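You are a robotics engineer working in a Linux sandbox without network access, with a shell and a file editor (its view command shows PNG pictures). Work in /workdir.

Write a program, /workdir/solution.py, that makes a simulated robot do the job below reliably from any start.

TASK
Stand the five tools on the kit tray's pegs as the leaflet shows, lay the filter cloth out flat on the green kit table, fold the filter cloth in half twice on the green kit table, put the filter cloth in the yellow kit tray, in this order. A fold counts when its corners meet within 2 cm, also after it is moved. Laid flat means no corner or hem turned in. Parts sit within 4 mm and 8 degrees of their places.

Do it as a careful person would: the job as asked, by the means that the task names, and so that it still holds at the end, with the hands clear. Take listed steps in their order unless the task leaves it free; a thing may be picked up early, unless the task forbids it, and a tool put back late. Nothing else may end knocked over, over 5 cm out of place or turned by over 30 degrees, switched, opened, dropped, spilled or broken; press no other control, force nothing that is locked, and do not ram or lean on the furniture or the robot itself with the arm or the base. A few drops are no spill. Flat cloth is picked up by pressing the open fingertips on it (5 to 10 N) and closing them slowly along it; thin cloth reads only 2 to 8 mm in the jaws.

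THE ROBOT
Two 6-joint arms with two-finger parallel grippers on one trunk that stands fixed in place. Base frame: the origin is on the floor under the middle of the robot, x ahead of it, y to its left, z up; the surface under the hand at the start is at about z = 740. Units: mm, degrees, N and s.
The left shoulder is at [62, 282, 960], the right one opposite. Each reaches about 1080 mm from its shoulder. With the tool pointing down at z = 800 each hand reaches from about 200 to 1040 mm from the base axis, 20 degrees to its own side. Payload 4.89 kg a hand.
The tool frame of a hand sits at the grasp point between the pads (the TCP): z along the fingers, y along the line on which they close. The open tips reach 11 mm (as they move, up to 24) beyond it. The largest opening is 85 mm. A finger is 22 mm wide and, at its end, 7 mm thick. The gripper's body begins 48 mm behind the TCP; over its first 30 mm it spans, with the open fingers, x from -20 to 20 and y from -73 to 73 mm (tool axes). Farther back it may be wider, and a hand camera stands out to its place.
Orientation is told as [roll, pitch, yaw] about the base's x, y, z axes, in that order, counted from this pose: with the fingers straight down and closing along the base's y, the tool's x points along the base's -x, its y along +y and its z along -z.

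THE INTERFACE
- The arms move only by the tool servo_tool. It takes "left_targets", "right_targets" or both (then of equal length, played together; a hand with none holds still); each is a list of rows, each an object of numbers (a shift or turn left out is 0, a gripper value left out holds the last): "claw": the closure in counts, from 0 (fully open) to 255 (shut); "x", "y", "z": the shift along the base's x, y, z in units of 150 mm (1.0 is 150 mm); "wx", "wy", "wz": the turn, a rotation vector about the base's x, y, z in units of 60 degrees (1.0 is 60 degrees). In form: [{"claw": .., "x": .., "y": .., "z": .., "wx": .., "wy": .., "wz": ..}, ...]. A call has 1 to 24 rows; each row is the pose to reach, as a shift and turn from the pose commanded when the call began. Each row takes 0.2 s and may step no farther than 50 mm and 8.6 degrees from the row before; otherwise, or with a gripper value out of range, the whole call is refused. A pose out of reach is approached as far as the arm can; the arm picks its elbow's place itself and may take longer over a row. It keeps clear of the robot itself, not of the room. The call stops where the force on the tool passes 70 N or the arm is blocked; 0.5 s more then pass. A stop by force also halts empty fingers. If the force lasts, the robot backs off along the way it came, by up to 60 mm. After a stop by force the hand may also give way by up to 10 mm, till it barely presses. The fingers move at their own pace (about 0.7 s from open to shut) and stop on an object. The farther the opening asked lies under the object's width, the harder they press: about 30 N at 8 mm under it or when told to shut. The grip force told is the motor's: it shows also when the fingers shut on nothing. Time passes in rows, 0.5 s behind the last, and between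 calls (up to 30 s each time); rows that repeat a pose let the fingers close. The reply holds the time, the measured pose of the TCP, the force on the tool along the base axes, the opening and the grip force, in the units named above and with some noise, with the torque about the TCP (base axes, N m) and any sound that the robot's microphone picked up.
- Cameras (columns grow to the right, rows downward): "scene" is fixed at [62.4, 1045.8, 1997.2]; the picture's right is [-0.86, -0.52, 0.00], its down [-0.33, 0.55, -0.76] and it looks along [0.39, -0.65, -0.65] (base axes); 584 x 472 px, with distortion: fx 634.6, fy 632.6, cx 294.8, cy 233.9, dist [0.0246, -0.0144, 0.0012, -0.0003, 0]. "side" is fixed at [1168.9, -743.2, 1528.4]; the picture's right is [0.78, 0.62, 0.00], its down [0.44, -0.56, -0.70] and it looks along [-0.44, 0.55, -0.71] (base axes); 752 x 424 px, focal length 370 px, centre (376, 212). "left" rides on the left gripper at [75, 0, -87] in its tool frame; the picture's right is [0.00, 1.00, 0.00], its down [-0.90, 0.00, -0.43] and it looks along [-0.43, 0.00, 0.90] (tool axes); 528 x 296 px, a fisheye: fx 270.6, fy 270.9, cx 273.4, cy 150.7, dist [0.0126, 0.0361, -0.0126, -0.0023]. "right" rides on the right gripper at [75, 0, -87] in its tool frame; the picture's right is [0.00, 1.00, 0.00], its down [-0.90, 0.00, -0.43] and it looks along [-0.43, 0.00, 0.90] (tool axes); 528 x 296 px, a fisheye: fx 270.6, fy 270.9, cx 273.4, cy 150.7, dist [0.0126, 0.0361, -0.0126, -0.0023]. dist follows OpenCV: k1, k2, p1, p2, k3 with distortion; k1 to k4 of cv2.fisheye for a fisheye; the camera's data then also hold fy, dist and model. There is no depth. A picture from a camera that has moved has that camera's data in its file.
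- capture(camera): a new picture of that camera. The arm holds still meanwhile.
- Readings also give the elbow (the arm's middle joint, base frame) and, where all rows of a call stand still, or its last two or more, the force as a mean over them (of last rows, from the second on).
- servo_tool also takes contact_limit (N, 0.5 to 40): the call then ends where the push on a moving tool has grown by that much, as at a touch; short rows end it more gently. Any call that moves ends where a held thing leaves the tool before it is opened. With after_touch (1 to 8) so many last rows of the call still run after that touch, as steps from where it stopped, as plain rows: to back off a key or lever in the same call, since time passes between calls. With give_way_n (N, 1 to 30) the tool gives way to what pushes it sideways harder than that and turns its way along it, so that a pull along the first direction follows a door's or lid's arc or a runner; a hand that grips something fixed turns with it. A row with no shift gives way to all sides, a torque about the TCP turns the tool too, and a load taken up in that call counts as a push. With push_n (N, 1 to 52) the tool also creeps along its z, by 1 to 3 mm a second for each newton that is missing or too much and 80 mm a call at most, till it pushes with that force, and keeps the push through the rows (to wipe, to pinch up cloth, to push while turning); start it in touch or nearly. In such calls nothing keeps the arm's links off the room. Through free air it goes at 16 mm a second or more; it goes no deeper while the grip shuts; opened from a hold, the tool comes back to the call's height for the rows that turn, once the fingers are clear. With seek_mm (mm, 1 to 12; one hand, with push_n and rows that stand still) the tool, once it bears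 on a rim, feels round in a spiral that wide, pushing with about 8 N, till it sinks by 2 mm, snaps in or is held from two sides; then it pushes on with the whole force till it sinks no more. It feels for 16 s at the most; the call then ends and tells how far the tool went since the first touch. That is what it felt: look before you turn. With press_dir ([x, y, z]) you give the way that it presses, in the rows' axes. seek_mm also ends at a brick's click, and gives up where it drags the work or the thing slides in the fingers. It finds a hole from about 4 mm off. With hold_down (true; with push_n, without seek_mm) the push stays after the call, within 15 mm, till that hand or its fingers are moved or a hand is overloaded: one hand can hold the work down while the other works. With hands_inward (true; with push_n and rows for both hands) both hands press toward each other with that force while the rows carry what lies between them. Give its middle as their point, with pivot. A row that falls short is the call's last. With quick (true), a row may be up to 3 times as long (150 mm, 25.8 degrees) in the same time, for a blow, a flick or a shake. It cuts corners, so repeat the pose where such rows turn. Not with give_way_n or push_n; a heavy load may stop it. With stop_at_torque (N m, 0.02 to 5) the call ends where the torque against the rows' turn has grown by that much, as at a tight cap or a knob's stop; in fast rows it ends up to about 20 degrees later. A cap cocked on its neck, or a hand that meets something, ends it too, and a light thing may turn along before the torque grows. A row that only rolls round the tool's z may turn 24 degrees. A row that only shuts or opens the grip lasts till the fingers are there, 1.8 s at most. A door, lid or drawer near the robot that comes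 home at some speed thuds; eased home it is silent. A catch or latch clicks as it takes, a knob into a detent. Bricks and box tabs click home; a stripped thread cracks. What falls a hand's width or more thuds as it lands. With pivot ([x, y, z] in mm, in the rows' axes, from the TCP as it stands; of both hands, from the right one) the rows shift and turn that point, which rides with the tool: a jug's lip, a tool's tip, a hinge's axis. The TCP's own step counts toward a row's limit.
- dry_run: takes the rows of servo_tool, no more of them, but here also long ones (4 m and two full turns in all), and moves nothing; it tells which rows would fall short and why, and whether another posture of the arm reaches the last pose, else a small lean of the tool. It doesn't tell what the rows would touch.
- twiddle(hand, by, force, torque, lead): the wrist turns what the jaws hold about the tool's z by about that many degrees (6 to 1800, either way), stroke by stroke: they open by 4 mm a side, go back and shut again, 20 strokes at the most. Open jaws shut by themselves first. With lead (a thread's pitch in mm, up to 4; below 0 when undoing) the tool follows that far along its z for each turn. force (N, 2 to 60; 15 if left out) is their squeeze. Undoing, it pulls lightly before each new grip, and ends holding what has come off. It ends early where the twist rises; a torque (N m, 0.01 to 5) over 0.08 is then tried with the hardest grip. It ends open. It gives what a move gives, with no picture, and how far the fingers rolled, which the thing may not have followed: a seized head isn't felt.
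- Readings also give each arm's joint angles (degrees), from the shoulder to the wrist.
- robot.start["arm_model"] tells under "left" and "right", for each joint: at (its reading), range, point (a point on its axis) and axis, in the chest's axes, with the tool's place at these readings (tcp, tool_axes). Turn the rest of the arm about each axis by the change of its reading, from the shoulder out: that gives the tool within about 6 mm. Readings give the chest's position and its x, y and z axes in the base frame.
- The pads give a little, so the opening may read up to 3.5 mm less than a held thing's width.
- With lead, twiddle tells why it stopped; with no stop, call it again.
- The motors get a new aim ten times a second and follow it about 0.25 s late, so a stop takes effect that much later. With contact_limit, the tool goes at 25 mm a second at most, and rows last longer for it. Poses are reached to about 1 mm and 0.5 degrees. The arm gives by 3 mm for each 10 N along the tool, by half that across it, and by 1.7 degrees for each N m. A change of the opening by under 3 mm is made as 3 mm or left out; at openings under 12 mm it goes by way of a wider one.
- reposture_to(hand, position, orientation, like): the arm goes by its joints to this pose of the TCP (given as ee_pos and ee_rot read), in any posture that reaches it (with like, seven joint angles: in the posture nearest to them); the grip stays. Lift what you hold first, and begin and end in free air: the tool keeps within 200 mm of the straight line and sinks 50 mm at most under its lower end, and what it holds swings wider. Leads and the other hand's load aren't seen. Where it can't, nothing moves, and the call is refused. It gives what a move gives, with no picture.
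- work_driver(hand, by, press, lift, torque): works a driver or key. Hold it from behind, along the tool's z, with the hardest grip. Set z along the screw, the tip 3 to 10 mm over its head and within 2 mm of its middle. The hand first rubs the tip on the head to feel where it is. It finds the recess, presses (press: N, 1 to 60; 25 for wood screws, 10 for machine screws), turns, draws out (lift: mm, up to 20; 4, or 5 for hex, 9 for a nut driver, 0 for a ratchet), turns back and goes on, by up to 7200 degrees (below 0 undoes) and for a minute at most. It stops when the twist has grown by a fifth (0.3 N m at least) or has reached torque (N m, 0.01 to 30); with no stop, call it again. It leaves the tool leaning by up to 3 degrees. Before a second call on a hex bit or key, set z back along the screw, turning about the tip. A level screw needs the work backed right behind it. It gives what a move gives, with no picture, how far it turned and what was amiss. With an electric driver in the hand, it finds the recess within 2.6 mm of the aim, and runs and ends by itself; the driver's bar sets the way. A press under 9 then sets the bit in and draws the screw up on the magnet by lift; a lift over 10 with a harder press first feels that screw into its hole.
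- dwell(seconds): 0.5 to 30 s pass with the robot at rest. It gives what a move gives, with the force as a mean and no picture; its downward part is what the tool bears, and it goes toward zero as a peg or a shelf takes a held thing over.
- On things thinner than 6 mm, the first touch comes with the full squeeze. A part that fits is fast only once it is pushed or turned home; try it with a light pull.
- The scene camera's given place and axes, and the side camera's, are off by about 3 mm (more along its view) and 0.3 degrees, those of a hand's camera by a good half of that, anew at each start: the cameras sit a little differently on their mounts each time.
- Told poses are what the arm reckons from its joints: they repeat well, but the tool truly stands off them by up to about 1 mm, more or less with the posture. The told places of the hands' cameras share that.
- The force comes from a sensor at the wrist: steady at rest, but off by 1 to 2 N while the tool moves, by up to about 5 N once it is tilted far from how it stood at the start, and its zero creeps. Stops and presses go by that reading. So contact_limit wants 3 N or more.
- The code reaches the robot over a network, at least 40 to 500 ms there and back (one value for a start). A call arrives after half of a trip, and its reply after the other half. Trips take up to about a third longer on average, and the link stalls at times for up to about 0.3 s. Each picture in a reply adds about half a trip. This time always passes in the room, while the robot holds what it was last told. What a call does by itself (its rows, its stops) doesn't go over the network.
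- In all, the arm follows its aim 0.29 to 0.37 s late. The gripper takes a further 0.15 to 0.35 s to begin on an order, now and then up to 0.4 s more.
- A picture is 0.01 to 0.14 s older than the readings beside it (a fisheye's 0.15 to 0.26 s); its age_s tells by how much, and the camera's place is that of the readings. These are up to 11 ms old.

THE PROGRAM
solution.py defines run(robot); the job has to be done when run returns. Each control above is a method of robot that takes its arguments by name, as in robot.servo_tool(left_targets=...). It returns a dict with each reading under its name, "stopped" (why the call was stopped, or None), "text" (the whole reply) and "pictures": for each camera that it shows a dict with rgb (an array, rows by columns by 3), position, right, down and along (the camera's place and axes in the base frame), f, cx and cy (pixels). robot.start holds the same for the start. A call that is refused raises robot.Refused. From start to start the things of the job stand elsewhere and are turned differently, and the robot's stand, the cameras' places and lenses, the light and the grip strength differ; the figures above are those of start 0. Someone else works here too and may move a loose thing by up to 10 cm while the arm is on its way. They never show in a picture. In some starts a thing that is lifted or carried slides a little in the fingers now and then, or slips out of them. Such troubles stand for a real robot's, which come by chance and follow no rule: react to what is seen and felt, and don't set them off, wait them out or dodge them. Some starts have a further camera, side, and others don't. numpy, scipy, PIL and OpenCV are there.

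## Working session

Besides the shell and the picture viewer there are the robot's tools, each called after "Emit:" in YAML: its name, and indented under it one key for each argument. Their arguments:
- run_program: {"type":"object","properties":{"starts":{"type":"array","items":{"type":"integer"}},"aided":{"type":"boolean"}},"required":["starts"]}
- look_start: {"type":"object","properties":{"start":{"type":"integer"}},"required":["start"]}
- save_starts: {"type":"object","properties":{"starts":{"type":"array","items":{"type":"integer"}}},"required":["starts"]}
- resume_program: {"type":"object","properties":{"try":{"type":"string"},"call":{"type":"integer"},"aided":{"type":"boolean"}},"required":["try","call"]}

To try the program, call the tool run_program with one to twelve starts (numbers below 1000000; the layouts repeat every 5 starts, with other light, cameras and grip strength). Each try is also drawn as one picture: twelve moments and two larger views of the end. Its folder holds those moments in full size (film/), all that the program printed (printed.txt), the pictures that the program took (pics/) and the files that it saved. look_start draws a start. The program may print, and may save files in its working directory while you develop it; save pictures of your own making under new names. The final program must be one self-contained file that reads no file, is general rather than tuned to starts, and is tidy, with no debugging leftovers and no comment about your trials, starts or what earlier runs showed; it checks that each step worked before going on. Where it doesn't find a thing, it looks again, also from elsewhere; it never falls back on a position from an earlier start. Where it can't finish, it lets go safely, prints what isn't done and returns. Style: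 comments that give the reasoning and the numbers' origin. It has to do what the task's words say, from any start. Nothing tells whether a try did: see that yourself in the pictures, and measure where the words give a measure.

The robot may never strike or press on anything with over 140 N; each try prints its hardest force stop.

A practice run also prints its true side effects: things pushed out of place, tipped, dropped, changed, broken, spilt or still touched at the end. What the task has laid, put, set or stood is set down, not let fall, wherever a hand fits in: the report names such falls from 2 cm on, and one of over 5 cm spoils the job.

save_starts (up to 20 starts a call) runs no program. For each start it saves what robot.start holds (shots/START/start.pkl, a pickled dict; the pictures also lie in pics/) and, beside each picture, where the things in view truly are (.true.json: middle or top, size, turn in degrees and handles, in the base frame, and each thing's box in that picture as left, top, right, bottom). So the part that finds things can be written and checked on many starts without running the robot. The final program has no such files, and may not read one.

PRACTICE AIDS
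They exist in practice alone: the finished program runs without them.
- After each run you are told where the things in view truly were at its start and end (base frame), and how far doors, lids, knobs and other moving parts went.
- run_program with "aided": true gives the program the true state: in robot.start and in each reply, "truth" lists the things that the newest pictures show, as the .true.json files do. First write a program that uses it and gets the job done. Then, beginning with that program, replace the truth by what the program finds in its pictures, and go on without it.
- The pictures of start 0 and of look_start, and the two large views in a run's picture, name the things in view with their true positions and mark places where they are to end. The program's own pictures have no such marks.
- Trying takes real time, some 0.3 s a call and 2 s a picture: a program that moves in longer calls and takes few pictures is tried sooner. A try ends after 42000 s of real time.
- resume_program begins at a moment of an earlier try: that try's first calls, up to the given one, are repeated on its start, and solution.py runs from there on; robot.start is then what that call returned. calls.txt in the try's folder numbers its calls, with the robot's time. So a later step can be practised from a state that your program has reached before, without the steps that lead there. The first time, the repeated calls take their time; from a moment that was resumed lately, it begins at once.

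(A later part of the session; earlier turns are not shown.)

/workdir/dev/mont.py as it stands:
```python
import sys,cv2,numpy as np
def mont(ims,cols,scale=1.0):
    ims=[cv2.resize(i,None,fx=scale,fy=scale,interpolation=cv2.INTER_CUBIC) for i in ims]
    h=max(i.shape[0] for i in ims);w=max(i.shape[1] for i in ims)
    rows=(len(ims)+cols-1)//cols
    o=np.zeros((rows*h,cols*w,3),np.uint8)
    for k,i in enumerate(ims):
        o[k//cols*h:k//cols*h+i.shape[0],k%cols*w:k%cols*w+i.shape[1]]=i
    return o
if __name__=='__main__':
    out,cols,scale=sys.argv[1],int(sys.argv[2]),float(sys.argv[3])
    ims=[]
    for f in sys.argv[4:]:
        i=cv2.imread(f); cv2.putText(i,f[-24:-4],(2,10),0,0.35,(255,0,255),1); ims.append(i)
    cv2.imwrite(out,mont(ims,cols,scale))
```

View /workdir/tmp/a.png

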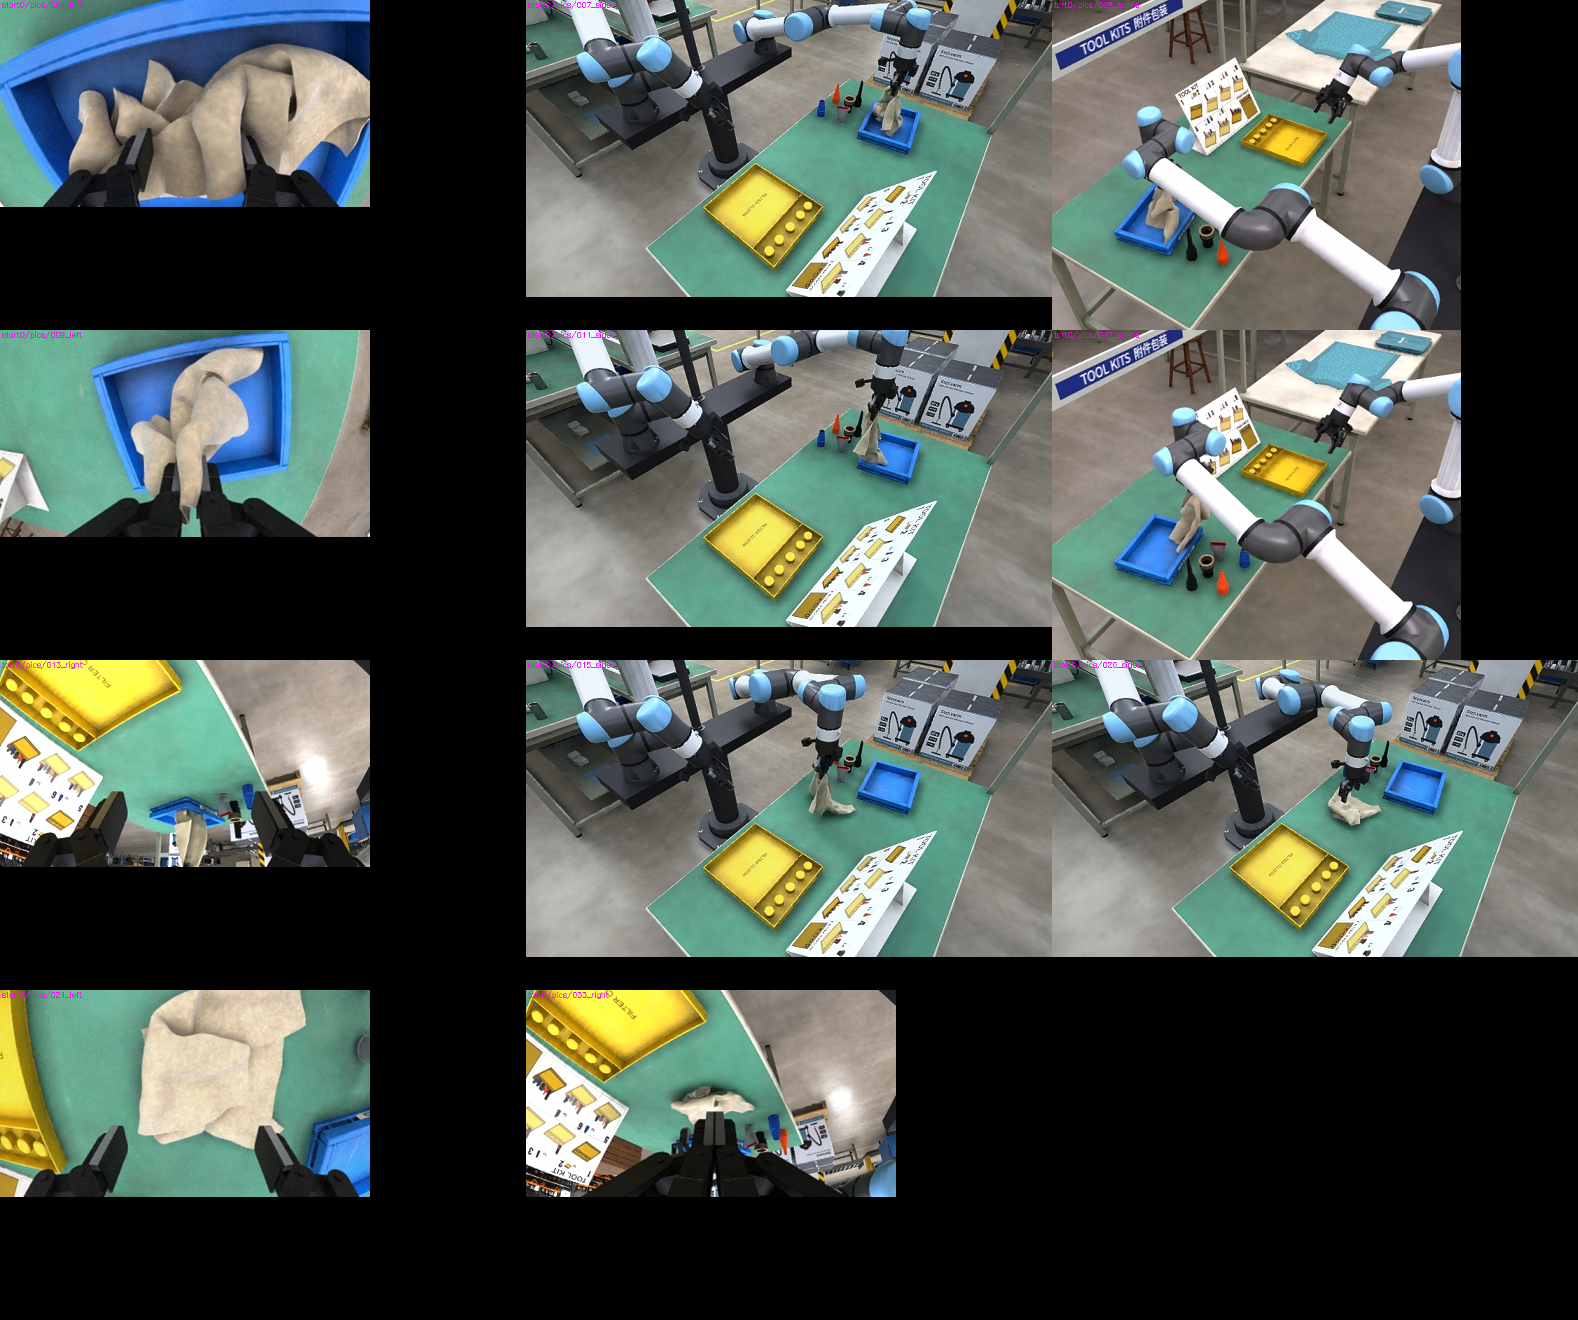

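```bash
cd /workdir; mkdir -p src; cat > src/10_base.py <<'E'
import itertools

import cv2
import numpy as np
from scipy import ndimage, optimize
from scipy.spatial.transform import Rotation

# --------------------------------------------------------------------------
# The robot: geometry, moves and pictures.  Units: mm, degrees, N.
# --------------------------------------------------------------------------
HANDS = ("left", "right")
SIDE = {"left": 1.0, "right": -1.0}
OTHER = {"left": "right", "right": "left"}
UP = np.array([0.0, 0.0, 1.0])
TABLE_Z = 740.0
# Link lengths, as robot.start["arm_model"] gives them.
ARM_BASE = np.array([60.0, 420.0, 960.0])
UPPER_ARM, FOREARM, WRIST_SIDE, WRIST_LINK, WRIST_TO_TCP = 425.0, 392.0, 134.0, 100.0, 242.0
# The tool's axes at orientation [0, 0, 0], and the hand camera in the tool's frame.
TOOL_AXES = np.diag([-1.0, 1.0, -1.0])
CAMERA_IN_TOOL = np.array([75.0, 0.0, -87.0])
MAX_GAP = 85.2


class Trouble(Exception):
    """A step did not work out; the caller looks again and retries."""


def unit(v):
    v = np.asarray(v, float)
    return v / max(np.linalg.norm(v), 1e-9)


def dist(a, b):
    return float(np.linalg.norm(np.subtract(a, b)))


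def heading(angle):
    return np.array([np.cos(np.radians(angle)), np.sin(np.radians(angle))])


def bearing(v):
    return float(np.degrees(np.arctan2(v[1], v[0])))


def left_of(v):
    return np.array([-v[1], v[0]])


def wrap(angle, period=360.0):
    return (angle + period / 2) % period - period / 2


def above(xy, height):
    """The point that lies so high over the table."""
    return np.array([xy[0], xy[1], TABLE_Z + height])


def facing(yaw, lean=0.0, toward=None):
    """Fingers down and yawed, then swung by `lean` to point toward a bearing."""
    axis = -left_of(heading(yaw if toward is None else toward))
    return (Rotation.from_rotvec(np.r_[axis, 0.0] * lean, degrees=True)
            * Rotation.from_euler("z", yaw, degrees=True))


def tool_axes(rot):
    return rot.as_matrix() @ TOOL_AXES


def tip_reach(gap):
    """How far the tips stand beyond the TCP: they swing on 57 mm links, 11 mm open to 24 shut."""
    return 24.0 - 57.0 + np.sqrt(57.0 ** 2 - (gap / 2 - 6.3) ** 2)


def arm_base(hand):
    return ARM_BASE * [1.0, SIDE[hand], 1.0]


def outward(hand, point):
    """The bearing of a point from the arm's own base."""
    return bearing(np.asarray(point)[:2] - arm_base(hand)[:2])


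def reach_margin(hand, pos, rot):
    """By how many mm the arm, elbow up, is short of being stretched; below 0 if it can't get there."""
    axes = tool_axes(rot)
    wrist = pos - WRIST_TO_TCP * axes[:, 2] - arm_base(hand)
    radius = np.hypot(wrist[0], wrist[1])
    if radius < 2 * WRIST_SIDE:
        return -1000.0
    ahead = heading(bearing(wrist) + SIDE[hand] * np.degrees(np.arcsin(WRIST_SIDE / radius)))
    across = np.r_[left_of(ahead), 0.0]
    link = np.cross(axes[:, 2], across)
    roll = np.degrees(np.arctan2(link @ axes[:, 1], -link @ axes[:, 0]))
    # Stay 20 degrees off the wrist's singularity and inside the last joint's 175 degrees.
    if np.linalg.norm(link) < 0.34 or abs(roll) > 168:
        return -1000.0
    joint = wrist - WRIST_LINK * unit(link)
    return UPPER_ARM + FOREARM - float(np.hypot(joint[:2] @ ahead, joint[2]))


def lean_to_reach(hand, pos, yaw, margin=12.0, most=85):
    """The most upright hand at this yaw that reaches pos; it leans away from its shoulder as needed."""
    for lean in range(0, most + 1, 2):
        rot = facing(yaw, lean, outward(hand, pos))
        if reach_margin(hand, pos, rot) >= margin:
            return rot
    return None


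class Picture:
    """A picture with its camera's model."""

    def __init__(self, data):
        self.rgb = np.ascontiguousarray(data["rgb"], dtype=np.uint8)
        self.origin = np.array(data["position"], float)
        self.axes = np.array([data["right"], data["down"], data["along"]], float)
        self.focal = np.array([data["f"], data.get("fy", data["f"])], float)
        self.centre = np.array([data["cx"], data["cy"]], float)
        self.fisheye = data.get("model") == "fisheye"
        self.dist = np.array(data.get("dist", np.zeros(5)), float)

    def _fisheye_radius(self, angle):
        return angle * np.polyval(np.r_[self.dist[3::-1], 1.0], angle ** 2)

    def project(self, points):
        """Pixels of base-frame points; those beside or behind the camera land far outside."""
        local = (np.asarray(points, float) - self.origin) @ self.axes.T
        side = np.maximum(np.hypot(local[..., 0], local[..., 1]), 1e-9)
        angle = np.arctan2(side, local[..., 2])
        way = local[..., :2] / side[..., None]
        if self.fisheye:
            flat = way * self._fisheye_radius(np.minimum(angle, 1.45))[..., None]
        else:
            k1, k2, p1, p2, k3 = self.dist
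            flat = way * np.tan(np.minimum(angle, 1.0))[..., None]
            x, y = flat[..., 0], flat[..., 1]
            r2 = x * x + y * y
            gain = 1 + r2 * (k1 + r2 * (k2 + r2 * k3))
            flat = np.stack([x * gain + 2 * p1 * x * y + p2 * (r2 + 2 * x * x),
                             y * gain + 2 * p2 * x * y + p1 * (r2 + 2 * y * y)], -1)
        return flat * self.focal + self.centre

    def rays(self, pixels):
        """Unit directions, in the base frame, through pixels of a hand camera."""
        flat = (np.asarray(pixels, float) - self.centre) / self.focal
        radius = np.maximum(np.linalg.norm(flat, axis=-1), 1e-9)
        table = np.linspace(0.0, 1.45, 300)
        angle = np.interp(radius, self._fisheye_radius(table) if self.fisheye else np.tan(table), table)
        local = np.concatenate([flat * (np.sin(angle) / radius)[..., None], np.cos(angle)[..., None]], -1)
        return local @ self.axes

    def on_level(self, pixels, height):
        """Where the rays through these pixels meet the level so high over the table."""
        rays = self.rays(pixels)
        length = (TABLE_Z + height - self.origin[2]) / np.minimum(rays[..., 2], -1e-3)
        return (self.origin + rays * length[..., None])[..., :2]


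class Rig:
    """The two arms, commanded in absolute poses."""

    def __init__(self, robot):
        self.robot = robot
        self.state = robot.start
        # Rows count from the pose last commanded, so that is kept here.
        self.aim = {hand: (self.pos(hand), self.rot(hand)) for hand in HANDS}

    def pos(self, hand):
        return np.array(self.state[hand + "_ee_pos"], float)

    def rot(self, hand):
        return Rotation.from_euler("xyz", self.state[hand + "_ee_rot"], degrees=True)

    def gap(self, hand):
        return float(self.state[hand + "_finger_gap"])

    def force(self, hand):
        return np.array(self.state[hand + "_contact_force"], float)

    def picture(self, camera):
        return Picture(self.robot.capture(camera=camera)["pictures"][camera])

    def play(self, rows, **options):
        """Run rows of (position, rotation, opening or None) per hand; gives why they stopped, or None."""
        for first in range(0, len(next(iter(rows.values()))), 24):
            targets = {}
            for hand, poses in rows.items():
                origin, turned = self.aim[hand]
                targets[hand + "_targets"] = part = []
                for pos, rot, gap in poses[first:first + 24]:
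                    step = np.r_[(pos - origin) / 150.0, (rot * turned.inv()).as_rotvec(degrees=True) / 60.0]
                    part.append(dict(zip(("x", "y", "z", "wx", "wy", "wz"), map(float, step))))
                    if gap is not None:
                        part[-1]["claw"] = float(np.clip(255.0 * (1.0 - gap / MAX_GAP), 0.0, 255.0))
            self.state = self.robot.servo_tool(**targets, **options)
            stopped = self.state["stopped"]
            for hand, poses in rows.items():
                pos, rot, _ = poses[first:first + 24][-1]
                # After a stop, a press or a row that fell short, the robot aims at where it stands.
                strayed = dist(pos, self.pos(hand)) > 5 or (rot * self.rot(hand).inv()).magnitude() > 0.04
                lost = stopped or strayed or "push_n" in options
                self.aim[hand] = (self.pos(hand), self.rot(hand)) if lost else (pos, rot)
            if stopped:
                return stopped
        return None

    def follow(self, paths, speed=240.0, gap=None, **options):
        """Take each hand through its (position, rotation) waypoints, the hands in step."""
        rows = {hand: [] for hand in paths}
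        last = {hand: self.aim[hand] for hand in paths}
        most_turn = 24.0 if options.get("quick") else 8.2
        for stage in zip(*paths.values()):
            legs = {hand: (np.asarray(pos, float) - last[hand][0], (rot * last[hand][1].inv()).as_rotvec())
                    for hand, (pos, rot) in zip(paths, stage)}
            count = max(max(np.linalg.norm(shift) / (0.2 * speed), np.degrees(np.linalg.norm(turn)) / most_turn)
                        for shift, turn in legs.values())
            count = max(1, int(np.ceil(count)))
            for hand, (shift, turn) in legs.items():
                pos, rot = last[hand]
                rows[hand] += [(pos + shift * i / count, Rotation.from_rotvec(turn * i / count) * rot, gap)
                               for i in range(1, count + 1)]
                last[hand] = rows[hand][-1][:2]
        return self.play(rows, **options)

    def move(self, hand, pos, rot=None, **options):
        return self.follow({hand: [(pos, self.aim[hand][1] if rot is None else rot)]}, **options)

    def shift(self, hand, by, **options):
        return self.move(hand, self.aim[hand][0] + by, **options)

    def jaws(self, gaps):
        """Open or shut fingers; such a row lasts until they are there."""
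        self.play({hand: [(*self.aim[hand], gap)] for hand, gap in gaps.items()})

E
cat > dev/dbg.py <<'E'

import time
def cloth(b,c='side',show=True):
    r=b.robot.capture(camera=c)
    for t in r['truth'] if isinstance(r['truth'],list) else r['truth']['things']:
        if t['name']=='filter cloth':
            C=np.array(t['own_corners'])
            if show: print(c,C.astype(int).tolist(),'sides',[round(dist(C[i],C[(i+1)%4])) for i in range(4)],'top',t['top_z'],'open',t['lies_open'])
            return C
def st(b,h='left',tag=''): print(tag,h[0],b.state['time_s'],round(time.time()%10000),b.state[h+'_ee_pos'],b.state[h+'_contact_force'],b.state[h+'_finger_gap'],b.state[h+'_grasp_force'],b.state['stopped'])
def pinch(b,h,xy,yaw,gap=45,n=6,push=7):
    rot=lean_to_reach(h,above(xy,60),yaw)
    z=tool_axes(rot)[:,2]
    p=above(xy,0)-z*tip_reach(gap)
    b.follow({h:[(p+UP*70,rot),(p+UP*10,rot)]},gap=gap)
    b.play({h:[(*b.aim[h],gap)]*4+[(*b.aim[h],gap*(1-i/n)) for i in range(1,n+1)]},push_n=push); st(b,h,'pinched')
E
cat src/10_base.py dev/dbg.py - > solution.py <<'E'
def run(robot):
    b=Rig(robot)
    b.follow({'left':[(above((760,200),200),facing(0))],'right':[(above((720,-60),170),facing(45))]});st(b)
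    C=cloth(b,'right')
    pinch(b,'right',C[3,:2]+[12,-22],120)
    print(b.state['text'][-400:])
    cloth(b,'right')
    b.follow({'right':[(above((740,30),120),facing(100)),(above((700,-150),150),facing(45))]});st(b,'right')
    C=cloth(b,'right')
    pinch(b,'left',C[0,:2]+[-14,-21],55)
    cloth(b,'left')
    L=facing(45,25,0);R=facing(-45,25,0)
    b.follow({'left':[(above((780,20),200),L),(above((700,0),400),L)],'right':[(above((720,-180),200),facing(0)),(above((700,-220),400),R)]});st(b);st(b,'right')
    cloth(b,'side')
    b.follow({'left':[(above((700,70),400),L)],'right':[(above((700,-290),400),R)]},contact_limit=3.5);st(b);st(b,'right')
    cloth(b,'side');cloth(b,'left');cloth(b,'right');cloth(b,'scene')
E
sed -n 14,22p runs/004_start0/calls.txt
```

```text
14 15.7 s capture
15 17.6 s servo_tool
16 19.2 s servo_tool
17 20.3 s servo_tool
18 20.4 s capture
19 20.6 s capture
20 22.2 s servo_tool
21 23.7 s servo_tool
22 25.3 s servo_tool
```

Emit:
resume_program:
  try: "runs/004_start0"
  call: 17
  aided: true

```text
start 0: the program ran to its end; ended at 52 s after 17 calls; force stops 0; side effects: wk cloth is still touched; picture: runs/005_start0/film.png
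truly, at the start (base frame, mm): crevice tool middle [763.0, 327.0, 807.0], turned -56.0 degrees; blower cone middle [661.0, 285.0, 792.0], turned -100.0 degrees; dusting brush middle [749.0, 252.0, 778.0], turned -87.0 degrees; stepped adaptor middle [661.0, 145.0, 781.0], turned -68.0 degrees; upholstery tool middle [760.0, 167.0, 777.0], turned -64.0 degrees; filter cloth middle [940.0, 253.0, 772.0], its own corners [[887.0, 219.0, 749.0], [941.0, 145.0, 749.0], [999.0, 251.0, 765.0], [958.0, 372.0, 774.0]], 19% lying open; green kit table top [965.0, -100.0, 740.0], turned -90.0 degrees; yellow kit tray top [762.0, -425.0, 744.0], turned -90.0 degrees; kit tray middle [805.0, -425.0, 755.0], turned -90.0 degrees
truly, at the end (base frame, mm): crevice tool middle [763.0, 327.0, 807.0], turned -56.0 degrees; blower cone middle [661.0, 285.0, 792.0], turned -100.0 degrees; dusting brush middle [749.0, 252.0, 778.0], turned -87.0 degrees; stepped adaptor middle [661.0, 145.0, 781.0], turned -68.0 degrees; upholstery tool middle [760.0, 167.0, 777.0], turned -64.0 degrees; filter cloth middle [700.0, -98.0, 978.0], its own corners [[756.0, 35.0, 1062.0], [676.0, 27.0, 818.0], [625.0, -236.0, 863.0], [718.0, -236.0, 1120.0]], 11% lying open; green kit table top [965.0, -100.0, 740.0], turned -90.0 degrees; yellow kit tray top [762.0, -425.0, 744.0], turned -90.0 degrees
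 l 23.4 5349 [760.6, 199.4, 939.4] [0.5, 0.0, -0.7] 85.2 0.1 None
right [[886, 52, 741], [754, -127, 764], [843, -6, 744], [744, 57, 741]] sides [224, 152, 117, 142] top 790.0 open 0.29
pinched r 36.1 5422 [756.8, 35.0, 767.6] [0.3, 0.0, 6.9] 2.4 12.9 None
0.0, 6.9]
right_mean force: [-0.22, -0.34, 6.8]
right_ft_torque: [0.06, 0.02, 0.0]
right_finger_gap: 2.4
right_grasp_force: 12.9
right_joint angles: [24.0, 59.4, 0.0, 55.8, 115.5, 90.3, -96.0]
right_elbow: [391.9, -265.1, 1176.0]
right joints allow a turn about the tool's z of: [270.0, -80.0]
chest position: [-0.1, -0.1, 960.1]
chest axes: [[1.0, 0.0, 0.0002], [0.0, 1.0, 0.0], [-0.0002, 0.0, 1.0]]
right [[894, 49, 741], [748, -116, 765], [847, -6, 744], [749, 51, 746]] sides [222, 149, 113, 145] top 789.0 open 0.28
 r 38.9 5445 [700.1, -150.1, 885.6] [-0.5, 0.6, -1.3] 2.4 12.7 None
right [[838, 60, 741], [766, -152, 743], [794, -34, 743], [712, -139, 864]] sides [224, 121, 180, 266] top 878.0 open 0.24
pinched l 46.0 5503 [825.4, 39.3, 766.0] [1.0, -0.3, 6.7] 1.5 21.3 None
left [[822, 70, 741], [770, -149, 743], [787, -28, 744], [711, -138, 864]] sides [225, 122, 180, 266] top 878.0 open 0.24
 l 49.5 5523 [699.3, 0.7, 1135.8] [-0.3, 0.0, -0.5] 1.5 21.0 None
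 r 49.5 5523 [699.9, -219.9, 1135.1] [-0.7, 0.3, -0.3] 2.4 13.2 None
side [[754, 34, 1064], [680, 23, 820], [620, -237, 865], [719, -231, 1121]] sides [255, 271, 275, 273] top 1133.0 open 0.12
 l 51.0 5532 [699.1, 4.8, 1135.1] [0.5, -1.7, -0.4] 1.5 21.0 stopped in row 1 (left hand): the force on the tool changed by as much as was asked; the commanded pose now lies on the row's line, as far along as the tool got
 r 51.0 5532 [699.3, -225.0, 1135.3] [-1.0, 3.1, -0.7] 2.4 13.1 stopped in row 1 (left hand): the force on the tool changed by as much as was asked; the commanded pose now lies on the row's line, as far along as the tool got
side [[756, 41, 1065], [696, 20, 817], [621, -213, 862], [718, -236, 1120]] sides [256, 249, 277, 285] top 1132.0 open 0.11
left [[752, 49, 1068], [689, 16, 817], [619, -206, 863], [718, -236, 1120]] sides [261, 237, 277, 292] top 1133.0 open 0.11
right [[754, 45, 1066], [681, 22, 817], [619, -220, 863], [718, -236, 1120]] sides [260, 254, 276, 288] top 1133.0 open 0.12
scene [[756, 36, 1062], [677, 27, 818], [622, -233, 863], [718, -236, 1120]] sides [257, 270, 274, 281] top 1133.0 open 0.12
```

```bash
cd /workdir; cat > dev/show.py <<'E'
import sys,glob,cv2,os
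sys.path.insert(0,'dev')
from mont import mont
# show.py run [lo hi] [cols] [width] [cams]
d=sorted(glob.glob('runs/*'))[-1] if sys.argv[1]=='last' else glob.glob('runs/%03d_*'%int(sys.argv[1]))[0]
a=sys.argv[2:]+[None]*5
lo,hi,cols,w=int(a[0] or 1),int(a[1] or 9999),int(a[2] or 3),int(a[3] or 480)
ims=[]
for f in sorted(glob.glob(d+'/pics/*.png')):
    n=os.path.basename(f)[:-4]
    if lo<=int(n.split('_')[0])<=hi and (not a[4] or n.split('_')[1] in a[4].split(',')):
        i=cv2.imread(f); s=min(w/i.shape[1],w*0.565/i.shape[0]); i=cv2.resize(i,None,fx=s,fy=s,interpolation=cv2.INTER_AREA if s<1 else cv2.INTER_CUBIC)
        cv2.putText(i,n,(2,12),0,0.45,(255,0,255),1); ims.append(i)
cv2.imwrite('tmp/a.png',mont(ims,cols)); print(d,len(ims))
E
python3 dev/show.py last
```

```text
runs/005_start0 9
```

View /workdir/tmp/a.png

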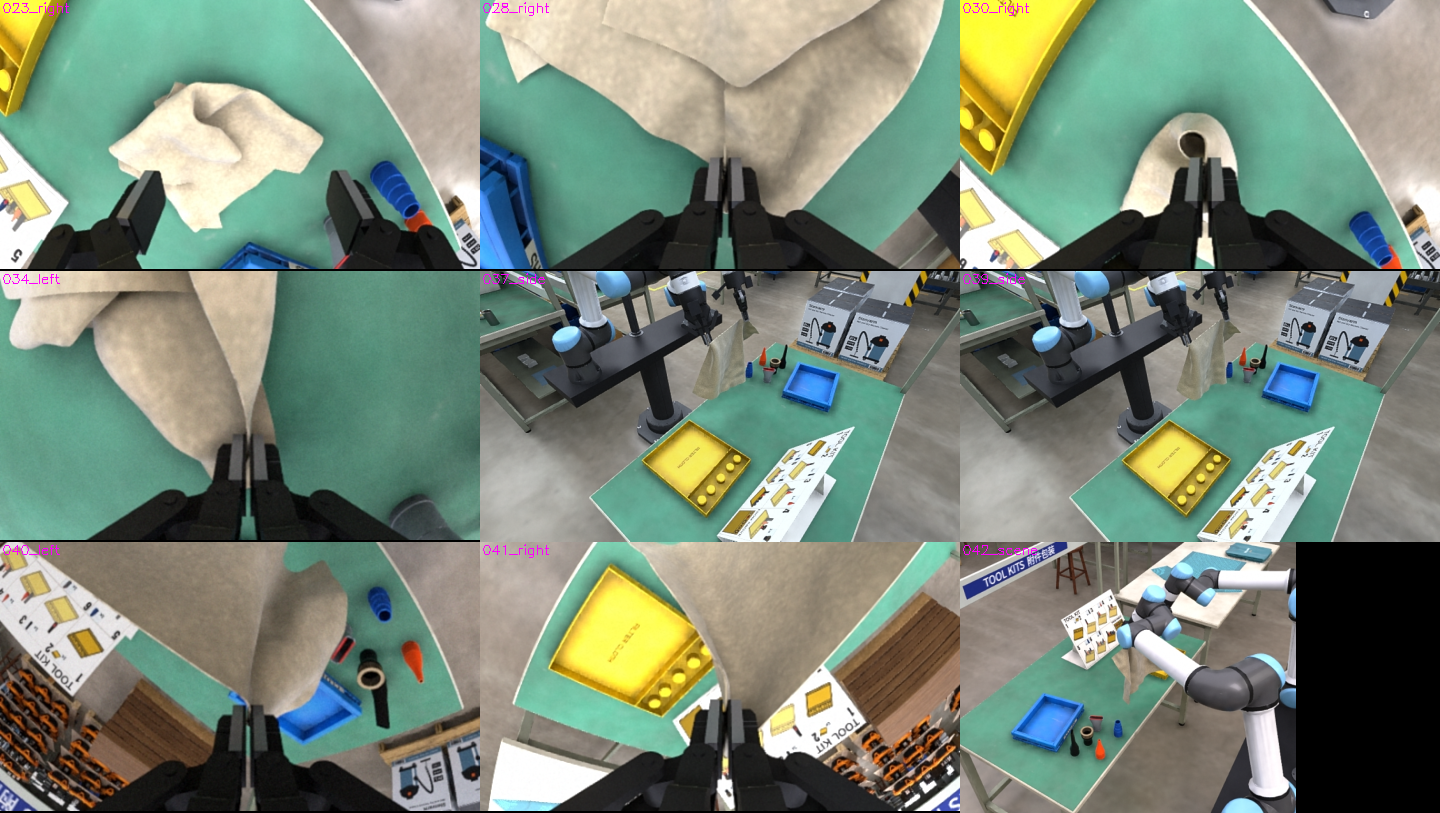

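```bash
cd /workdir; tail -19 runs/005_start0/calls.txt | tr '\n' ';'; cat >> dev/dbg.py <<'E'
def pinch2(b,G,gap=45,n=5,push=7):
    # G: hand->(xy,rot)
    P={h:above(xy,0)-tool_axes(r)[:,2]*tip_reach(gap)+UP*11*abs(tool_axes(r)[2,0]) for h,(xy,r) in G.items()}
    b.follow({h:[(P[h]+UP*60,G[h][1]),(P[h]+UP*5,G[h][1])] for h in G},gap=gap)
    for h in G: st(b,h,'above')
    b.play({h:[(*b.aim[h],gap)]*2+[(*b.aim[h],gap*(1-i/n)) for i in range(1,n+1)] for h in G},push_n=push,press_dir=[0,0,-1])
    for h in G: st(b,h,'pinched')
E
cat src/10_base.py dev/dbg.py - > solution.py <<'E'
def run(robot):
    b=Rig(robot)
    L=facing(45,25,0);R=facing(-45,25,0)
    way=[(590,380),(590,200),(640,60),(915,40)]
    b.follow({'left':[(above((x,-30),z),L) for x,z in way],'right':[(above((x,-252),z),R) for x,z in way]});st(b);st(b,'right')
    cloth(b,'side')
    b.jaws({'left':40,'right':40})
    b.follow({'left':[(above((860,-30),140),L),(above((700,250),250),facing(0))],'right':[(above((880,-252),140),R),(above((770,-130),300),facing(0,-20))]});st(b);st(b,'right')
    C=cloth(b,'right');cloth(b,'scene')
    C=C[:,:2];m=C.mean(0)
    far=sorted(np.argsort(C[:,0])[2:],key=lambda i:-C[i,1]); near=sorted(np.argsort(C[:,0])[:2],key=lambda i:-C[i,1])
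    ins=lambda i:C[i]+unit(m-C[i])*24
    b.move('right',above((800,-260),150),facing(-45))
    pinch2(b,{'left':(ins(far[0]),facing(45,20)),'right':(ins(far[1]),facing(-45,0))},gap=40)
    cloth(b,'left');cloth(b,'right')
    P={}
    for k,h in enumerate(HANDS):
        a,e=ins(far[k]),ins(near[k])
        P[h]=[(above(a+(e-a)*t,z),facing(SIDE[h]*yw,ln,0)) for t,z,yw,ln in((0.1,80,45,10),(0.3,115,50,0),(0.5,125,60,-10),(0.75,105,70,-20),(0.92,70,80,-25),(1,38,90,-25))]
    b.follow({h:P[h][:3] for h in P},speed=150); cloth(b,'side')
    b.follow({h:P[h][3:] for h in P},speed=150); st(b);st(b,'right'); cloth(b,'side');cloth(b,'left');cloth(b,'right')
    b.jaws({'left':40,'right':40})
    b.follow({'left':[(b.aim['left'][0]+UP*90,b.aim['left'][1]),(above((700,250),250),facing(0))],'right':[(b.aim['right'][0]+UP*90,b.aim['right'][1]),(above((740,-130),230),facing(0,-20))]});st(b);st(b,'right')
    cloth(b,'right');cloth(b,'side')
E
```

```text
16 19.2 s servo_tool;17 20.3 s servo_tool;18 23.4 s servo_tool;19 23.5 s capture;20 27.6 s servo_tool;21 36.1 s servo_tool;22 36.2 s capture;23 38.9 s servo_tool;24 39.0 s capture;25 42.5 s servo_tool;26 46.0 s servo_tool;27 46.1 s capture;28 49.5 s servo_tool;29 49.6 s capture;30 51.0 s servo_tool;31 51.1 s capture;32 51.3 s capture;33 51.4 s capture;34 51.6 s capture;
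```

Emit:
resume_program:
  try: "runs/005_start0"
  call: 30
  aided: true

```text
start 0: the program ran to its end; ended at 82 s after 21 calls; force stops 0; side effects: none; picture: runs/006_start0/film.png
truly, at the start (base frame, mm): crevice tool middle [763.0, 327.0, 807.0], turned -56.0 degrees; blower cone middle [661.0, 285.0, 792.0], turned -100.0 degrees; dusting brush middle [749.0, 252.0, 778.0], turned -87.0 degrees; stepped adaptor middle [661.0, 145.0, 781.0], turned -68.0 degrees; upholstery tool middle [760.0, 167.0, 777.0], turned -64.0 degrees; filter cloth middle [940.0, 253.0, 772.0], its own corners [[887.0, 219.0, 749.0], [941.0, 145.0, 749.0], [999.0, 251.0, 765.0], [958.0, 372.0, 774.0]], 19% lying open; green kit table top [965.0, -100.0, 740.0], turned -90.0 degrees; yellow kit tray top [762.0, -425.0, 744.0], turned -90.0 degrees; kit tray middle [805.0, -425.0, 755.0], turned -90.0 degrees
truly, at the end (base frame, mm): crevice tool middle [763.0, 327.0, 807.0], turned -56.0 degrees; blower cone middle [661.0, 285.0, 792.0], turned -100.0 degrees; dusting brush middle [749.0, 252.0, 778.0], turned -87.0 degrees; stepped adaptor middle [661.0, 145.0, 781.0], turned -68.0 degrees; upholstery tool middle [760.0, 167.0, 777.0], turned -64.0 degrees; filter cloth middle [717.0, -133.0, 749.0], its own corners [[638.0, 18.0, 743.0], [633.0, 7.0, 741.0], [686.0, -253.0, 743.0], [686.0, -264.0, 762.0]], 35% lying open; green kit table top [965.0, -100.0, 740.0], turned -90.0 degrees; yellow kit tray top [762.0, -425.0, 744.0], turned -90.0 degrees; cloth bin middle [963.0, 254.0, 762.0], turned -80.0 degrees; kit tray middle [805.0, -425.0, 755.0], turned -90.0 degrees
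 l 55.1 5859 [914.5, -29.5, 779.9] [0.0, 0.2, 0.3] 1.5 20.4 None
 r 55.1 5859 [915.1, -251.7, 780.1] [-1.0, 0.1, -0.5] 2.4 13.4 None
side [[920, 45, 741], [627, 13, 741], [671, -237, 743], [934, -263, 765]] sides [295, 254, 265, 309] top 777.0 open 0.81
 l 59.9 5879 [699.7, 250.5, 990.9] [0.7, 0.2, -0.1] 39.6 0.1 None
 r 59.9 5879 [769.5, -130.6, 1040.3] [-0.2, -1.0, -0.1] 40.5 0.1 None
right [[915, 52, 741], [627, 13, 741], [670, -238, 743], [949, -261, 761]] sides [291, 255, 281, 315] top 761.0 open 0.87
scene [[915, 52, 741], [627, 13, 741], [670, -238, 743], [949, -261, 761]] sides [291, 255, 281, 315] top 761.0 open 0.87
above l 65.0 5893 [894.4, 28.3, 770.5] [0.5, 0.8, -1.3] 39.6 0.2 None
above r 65.0 5893 [932.1, -244.8, 767.4] [-0.2, -0.1, -0.1] 40.5 0.1 None
pinched l 69.1 5920 [895.0, 27.7, 767.5] [1.1, -0.6, 7.4] 2.4 27.4 None
pinched r 69.1 5920 [932.6, -244.4, 765.9] [-1.8, -0.9, 7.5] 2.0 29.8 None
left [[917, 51, 745], [636, 9, 741], [684, -243, 743], [953, -264, 768]] sides [284, 257, 271, 318] top 768.0 open 0.82
right [[917, 51, 745], [636, 9, 741], [684, -243, 743], [953, -264, 768]] sides [284, 257, 271, 318] top 768.0 open 0.82
side [[777, 37, 826], [633, 8, 741], [679, -252, 743], [820, -257, 861]] sides [170, 264, 184, 299] top 861.0 open 0.48
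 l 74.2 5964 [645.9, -0.8, 773.6] [1.4, -0.1, 0.4] 2.4 26.3 None
 r 74.2 5964 [684.9, -220.4, 772.9] [0.0, -0.3, 0.5] 1.5 30.5 None
side [[631, 22, 744], [627, 8, 741], [677, -253, 743], [678, -245, 778]] sides [15, 266, 36, 273] top 789.0 open 0.34
left [[631, 22, 744], [627, 8, 741], [677, -253, 743], [678, -245, 778]] sides [15, 266, 36, 273] top 789.0 open 0.34
right [[631, 22, 744], [627, 8, 741], [677, -253, 743], [679, -245, 778]] sides [15, 266, 36, 273] top 789.0 open 0.34
 l 81.5 6008 [699.6, 250.8, 984.4] [0.9, 0.7, 0.0] 40.5 0.1 None
 r 81.5 6008 [740.8, -131.2, 970.0] [-0.8, -0.2, 0.1] 39.6 0.1 None
right [[638, 18, 743], [633, 7, 741], [686, -253, 743], [686, -264, 762]] sides [12, 265, 22, 287] top 787.0 open 0.35
side [[638, 18, 743], [633, 7, 741], [686, -253, 743], [686, -264, 762]] sides [12, 265, 22, 287] top 787.0 open 0.35
```

```bash
cd /workdir; python3 dev/show.py last
```

```text
runs/006_start0 11
```

View /workdir/tmp/a.png

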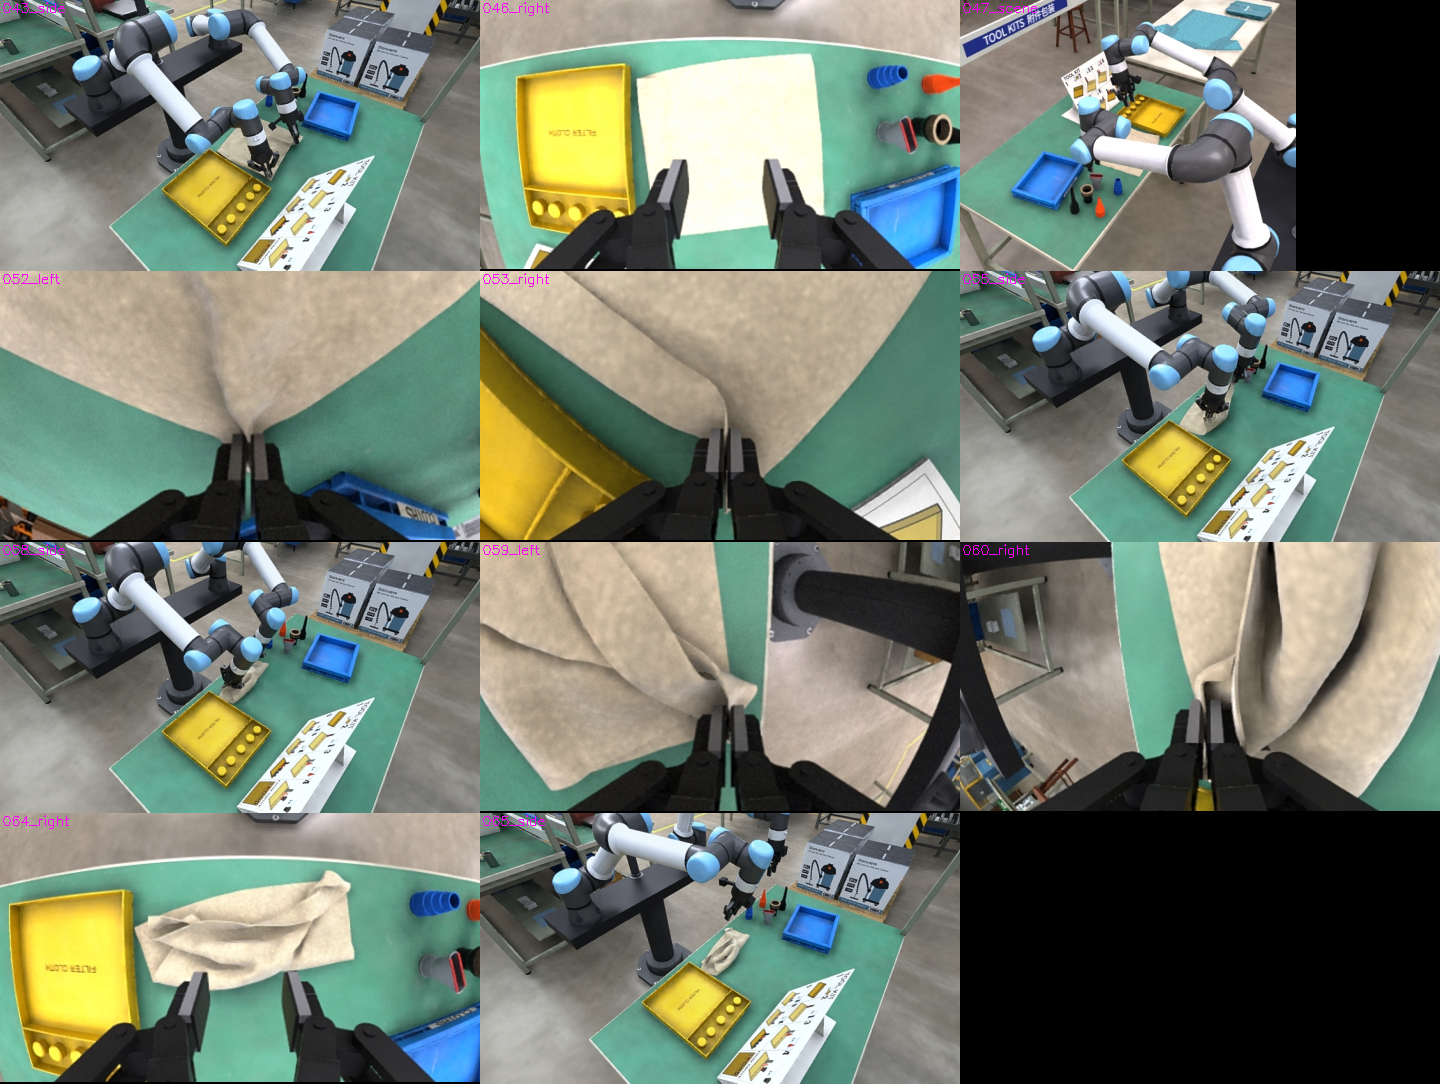

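```bash
cd /workdir; cat runs/006_start0/calls.txt | tail -22 | tr '\n' ';'; python3 - <<'E'
import cv2,sys
sys.path.insert(0,'dev')
from mont import mont
def crop(f,x,y,w,h,g=1):
    i=cv2.imread(f)[y:y+h,x:x+w]; i=((i/255.)**g*255).astype('uint8'); return cv2.resize(i,(480,480*h//w),interpolation=cv2.INTER_CUBIC)
d='runs/006_start0/pics/';e='runs/005_start0/pics/'
cv2.imwrite('tmp/a.png',mont([crop(d+'046_right.png',160,45,230,230,4),crop(e+'037_side.png',310,50,160,160),crop(e+'039_side.png',310,50,160,160),crop(d+'047_scene.png',210,180,160,160,2),crop(d+'064_right.png',140,20,260,240),crop(d+'065_side.png',325,160,110,110)],3))
E
```

```text
30 51.0 s servo_tool;31 55.1 s servo_tool;32 55.2 s capture;33 56.6 s servo_tool;34 59.9 s servo_tool;35 60.0 s capture;36 60.2 s capture;37 62.1 s servo_tool;38 65.0 s servo_tool;39 69.1 s servo_tool;40 69.2 s capture;41 69.4 s capture;42 71.8 s servo_tool;43 71.9 s capture;44 74.2 s servo_tool;45 74.3 s capture;46 74.5 s capture;47 74.7 s capture;48 77.1 s servo_tool;49 81.5 s servo_tool;50 81.6 s capture;51 81.7 s capture;
```

View /workdir/tmp/a.png

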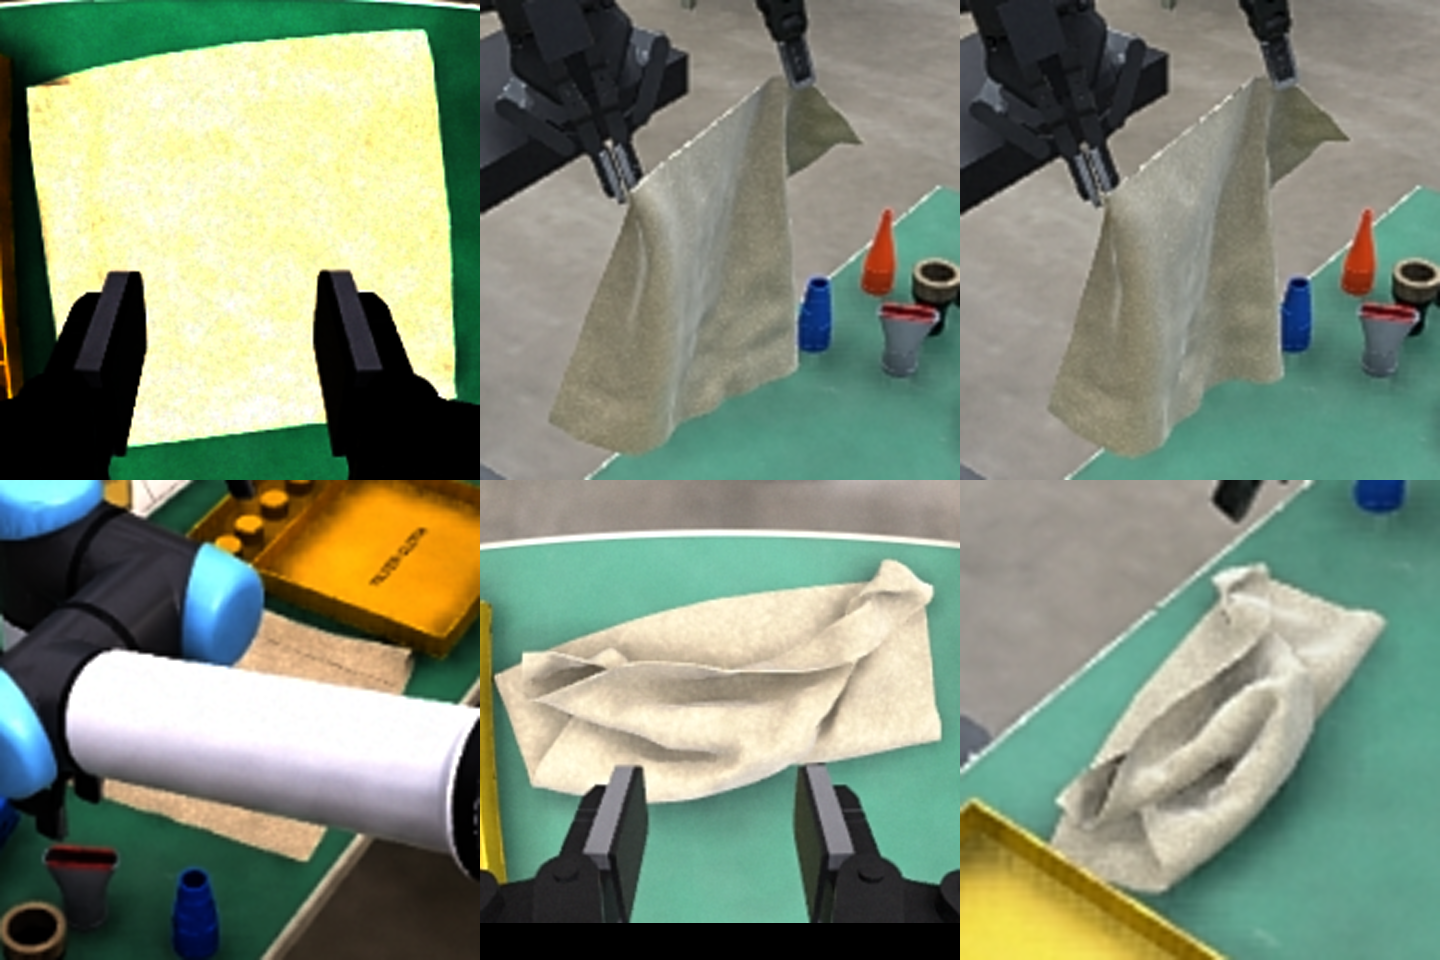

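```bash
cd /workdir
cat >> dev/dbg.py <<'E'
def smooth(b,G,push=5):
    # G: hand->(from,to)
    R={h:lean_to_reach(h,above(max(G[h],key=lambda p:dist(p,arm_base(h)[:2])),70),0) for h in G}
    P={h:[above(p,0)-tool_axes(R[h])[:,2]*24+UP*11*abs(tool_axes(R[h])[2,0]) for p in G[h]] for h in G}
    b.follow({h:[(P[h][0]+UP*50,R[h]),(P[h][0]+UP*3,R[h])] for h in G},gap=5)
    n=8
    b.play({h:[(*b.aim[h],None)]*3+[(b.aim[h][0]+(P[h][1]-P[h][0])*i/n,R[h],None) for i in range(1,n+1)] for h in G},push_n=push,press_dir=[0,0,-1])
    for h in G: st(b,h,'smoothed')
    b.follow({h:[(b.aim[h][0]+UP*50,R[h])] for h in G})
def view(b,x=760,y=-130):
    b.follow({'left':[(above((700,250),200),facing(0))],'right':[(above((x,y),300),facing(0,-15))]},gap=85)
    return cloth(b,'right')[:,:2]
E
cat src/10_base.py dev/dbg.py - > solution.py <<'E'
def run(robot):
    b=Rig(robot)
    C=cloth(b,'right')[:,:2]
    b.move('right',above((700,-230),150),facing(0))
    smooth(b,{'left':(C[1]+[15,-20],C[1]+[15,-5]),'right':(C[2]+[13,10],C[2]+[0,-45])})
    C=view(b)
    b.move('right',above((800,-230),150),facing(0))
    smooth(b,{'left':(C[0]+[-15,-20],C[0]+[-15,-20]),'right':(C[3]+[-30,40],C[3]+[-20,-5])})
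    C=view(b); cloth(b,'side')
E
```

```text
(no output)
```

Emit:
resume_program:
  try: "runs/006_start0"
  call: 34
  aided: true

```text
start 0: the program ran to its end; ended at 85 s after 14 calls; force stops 0; side effects: none; picture: runs/007_start0/film.png
truly, at the start (base frame, mm): crevice tool middle [763.0, 327.0, 807.0], turned -56.0 degrees; blower cone middle [661.0, 285.0, 792.0], turned -100.0 degrees; dusting brush middle [749.0, 252.0, 778.0], turned -87.0 degrees; stepped adaptor middle [661.0, 145.0, 781.0], turned -68.0 degrees; upholstery tool middle [760.0, 167.0, 777.0], turned -64.0 degrees; filter cloth middle [940.0, 253.0, 772.0], its own corners [[887.0, 219.0, 749.0], [941.0, 145.0, 749.0], [999.0, 251.0, 765.0], [958.0, 372.0, 774.0]], 19% lying open; green kit table top [965.0, -100.0, 740.0], turned -90.0 degrees; yellow kit tray top [762.0, -425.0, 744.0], turned -90.0 degrees; kit tray middle [805.0, -425.0, 755.0], turned -90.0 degrees
truly, at the end (base frame, mm): crevice tool middle [763.0, 327.0, 807.0], turned -56.0 degrees; blower cone middle [661.0, 285.0, 792.0], turned -100.0 degrees; dusting brush middle [749.0, 252.0, 778.0], turned -87.0 degrees; stepped adaptor middle [661.0, 145.0, 781.0], turned -68.0 degrees; upholstery tool middle [760.0, 167.0, 777.0], turned -64.0 degrees; filter cloth middle [794.0, -152.0, 742.0], its own corners [[919.0, 34.0, 741.0], [630.0, 3.0, 741.0], [660.0, -275.0, 743.0], [942.0, -267.0, 765.0]], 88% lying open; green kit table top [965.0, -100.0, 740.0], turned -90.0 degrees; yellow kit tray top [762.0, -426.0, 744.0], turned -90.0 degrees; cloth bin middle [963.0, 254.0, 762.0], turned -80.0 degrees; kit tray middle [805.0, -426.0, 755.0], turned -90.0 degrees
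right [[915, 52, 741], [627, 13, 741], [670, -238, 743], [949, -261, 761]] sides [291, 255, 281, 315] top 761.0 open 0.87
smoothed l 67.4 7073 [641.9, 6.8, 765.8] [0.6, -2.5, 4.6] 5.6 0.5 None
smoothed r 67.4 7073 [670.3, -280.8, 765.4] [0.1, 5.0, 4.9] 5.6 0.1 None
right [[911, 45, 741], [623, 10, 741], [658, -274, 743], [939, -240, 761]] sides [290, 286, 284, 287] top 761.0 open 0.88
smoothed l 79.2 7129 [894.4, 26.3, 765.9] [1.0, -1.2, 4.0] 4.4 0.1 None
smoothed r 79.2 7129 [919.3, -246.8, 765.4] [-1.0, 2.2, 3.8] 4.8 0.1 None
right [[919, 34, 741], [630, 3, 741], [660, -275, 743], [942, -267, 765]] sides [291, 280, 283, 303] top 765.0 open 0.88
side [[919, 34, 741], [630, 3, 741], [660, -275, 743], [942, -267, 765]] sides [291, 280, 283, 303] top 765.0 open 0.88
```

```bash
cd /workdir; python3 dev/show.py last 1 999 2 600; tail -15 $(ls -d runs/*|tail -1)/calls.txt | tr '\n' ';'
```

```text
runs/007_start0 4
34 59.9 s servo_tool;35 60.0 s capture;36 62.1 s servo_tool;37 64.5 s servo_tool;38 67.4 s servo_tool;39 68.6 s servo_tool;40 70.8 s servo_tool;41 70.9 s capture;42 72.5 s servo_tool;43 75.7 s servo_tool;44 79.2 s servo_tool;45 81.2 s servo_tool;46 84.2 s servo_tool;47 84.3 s capture;48 84.5 s capture;
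```

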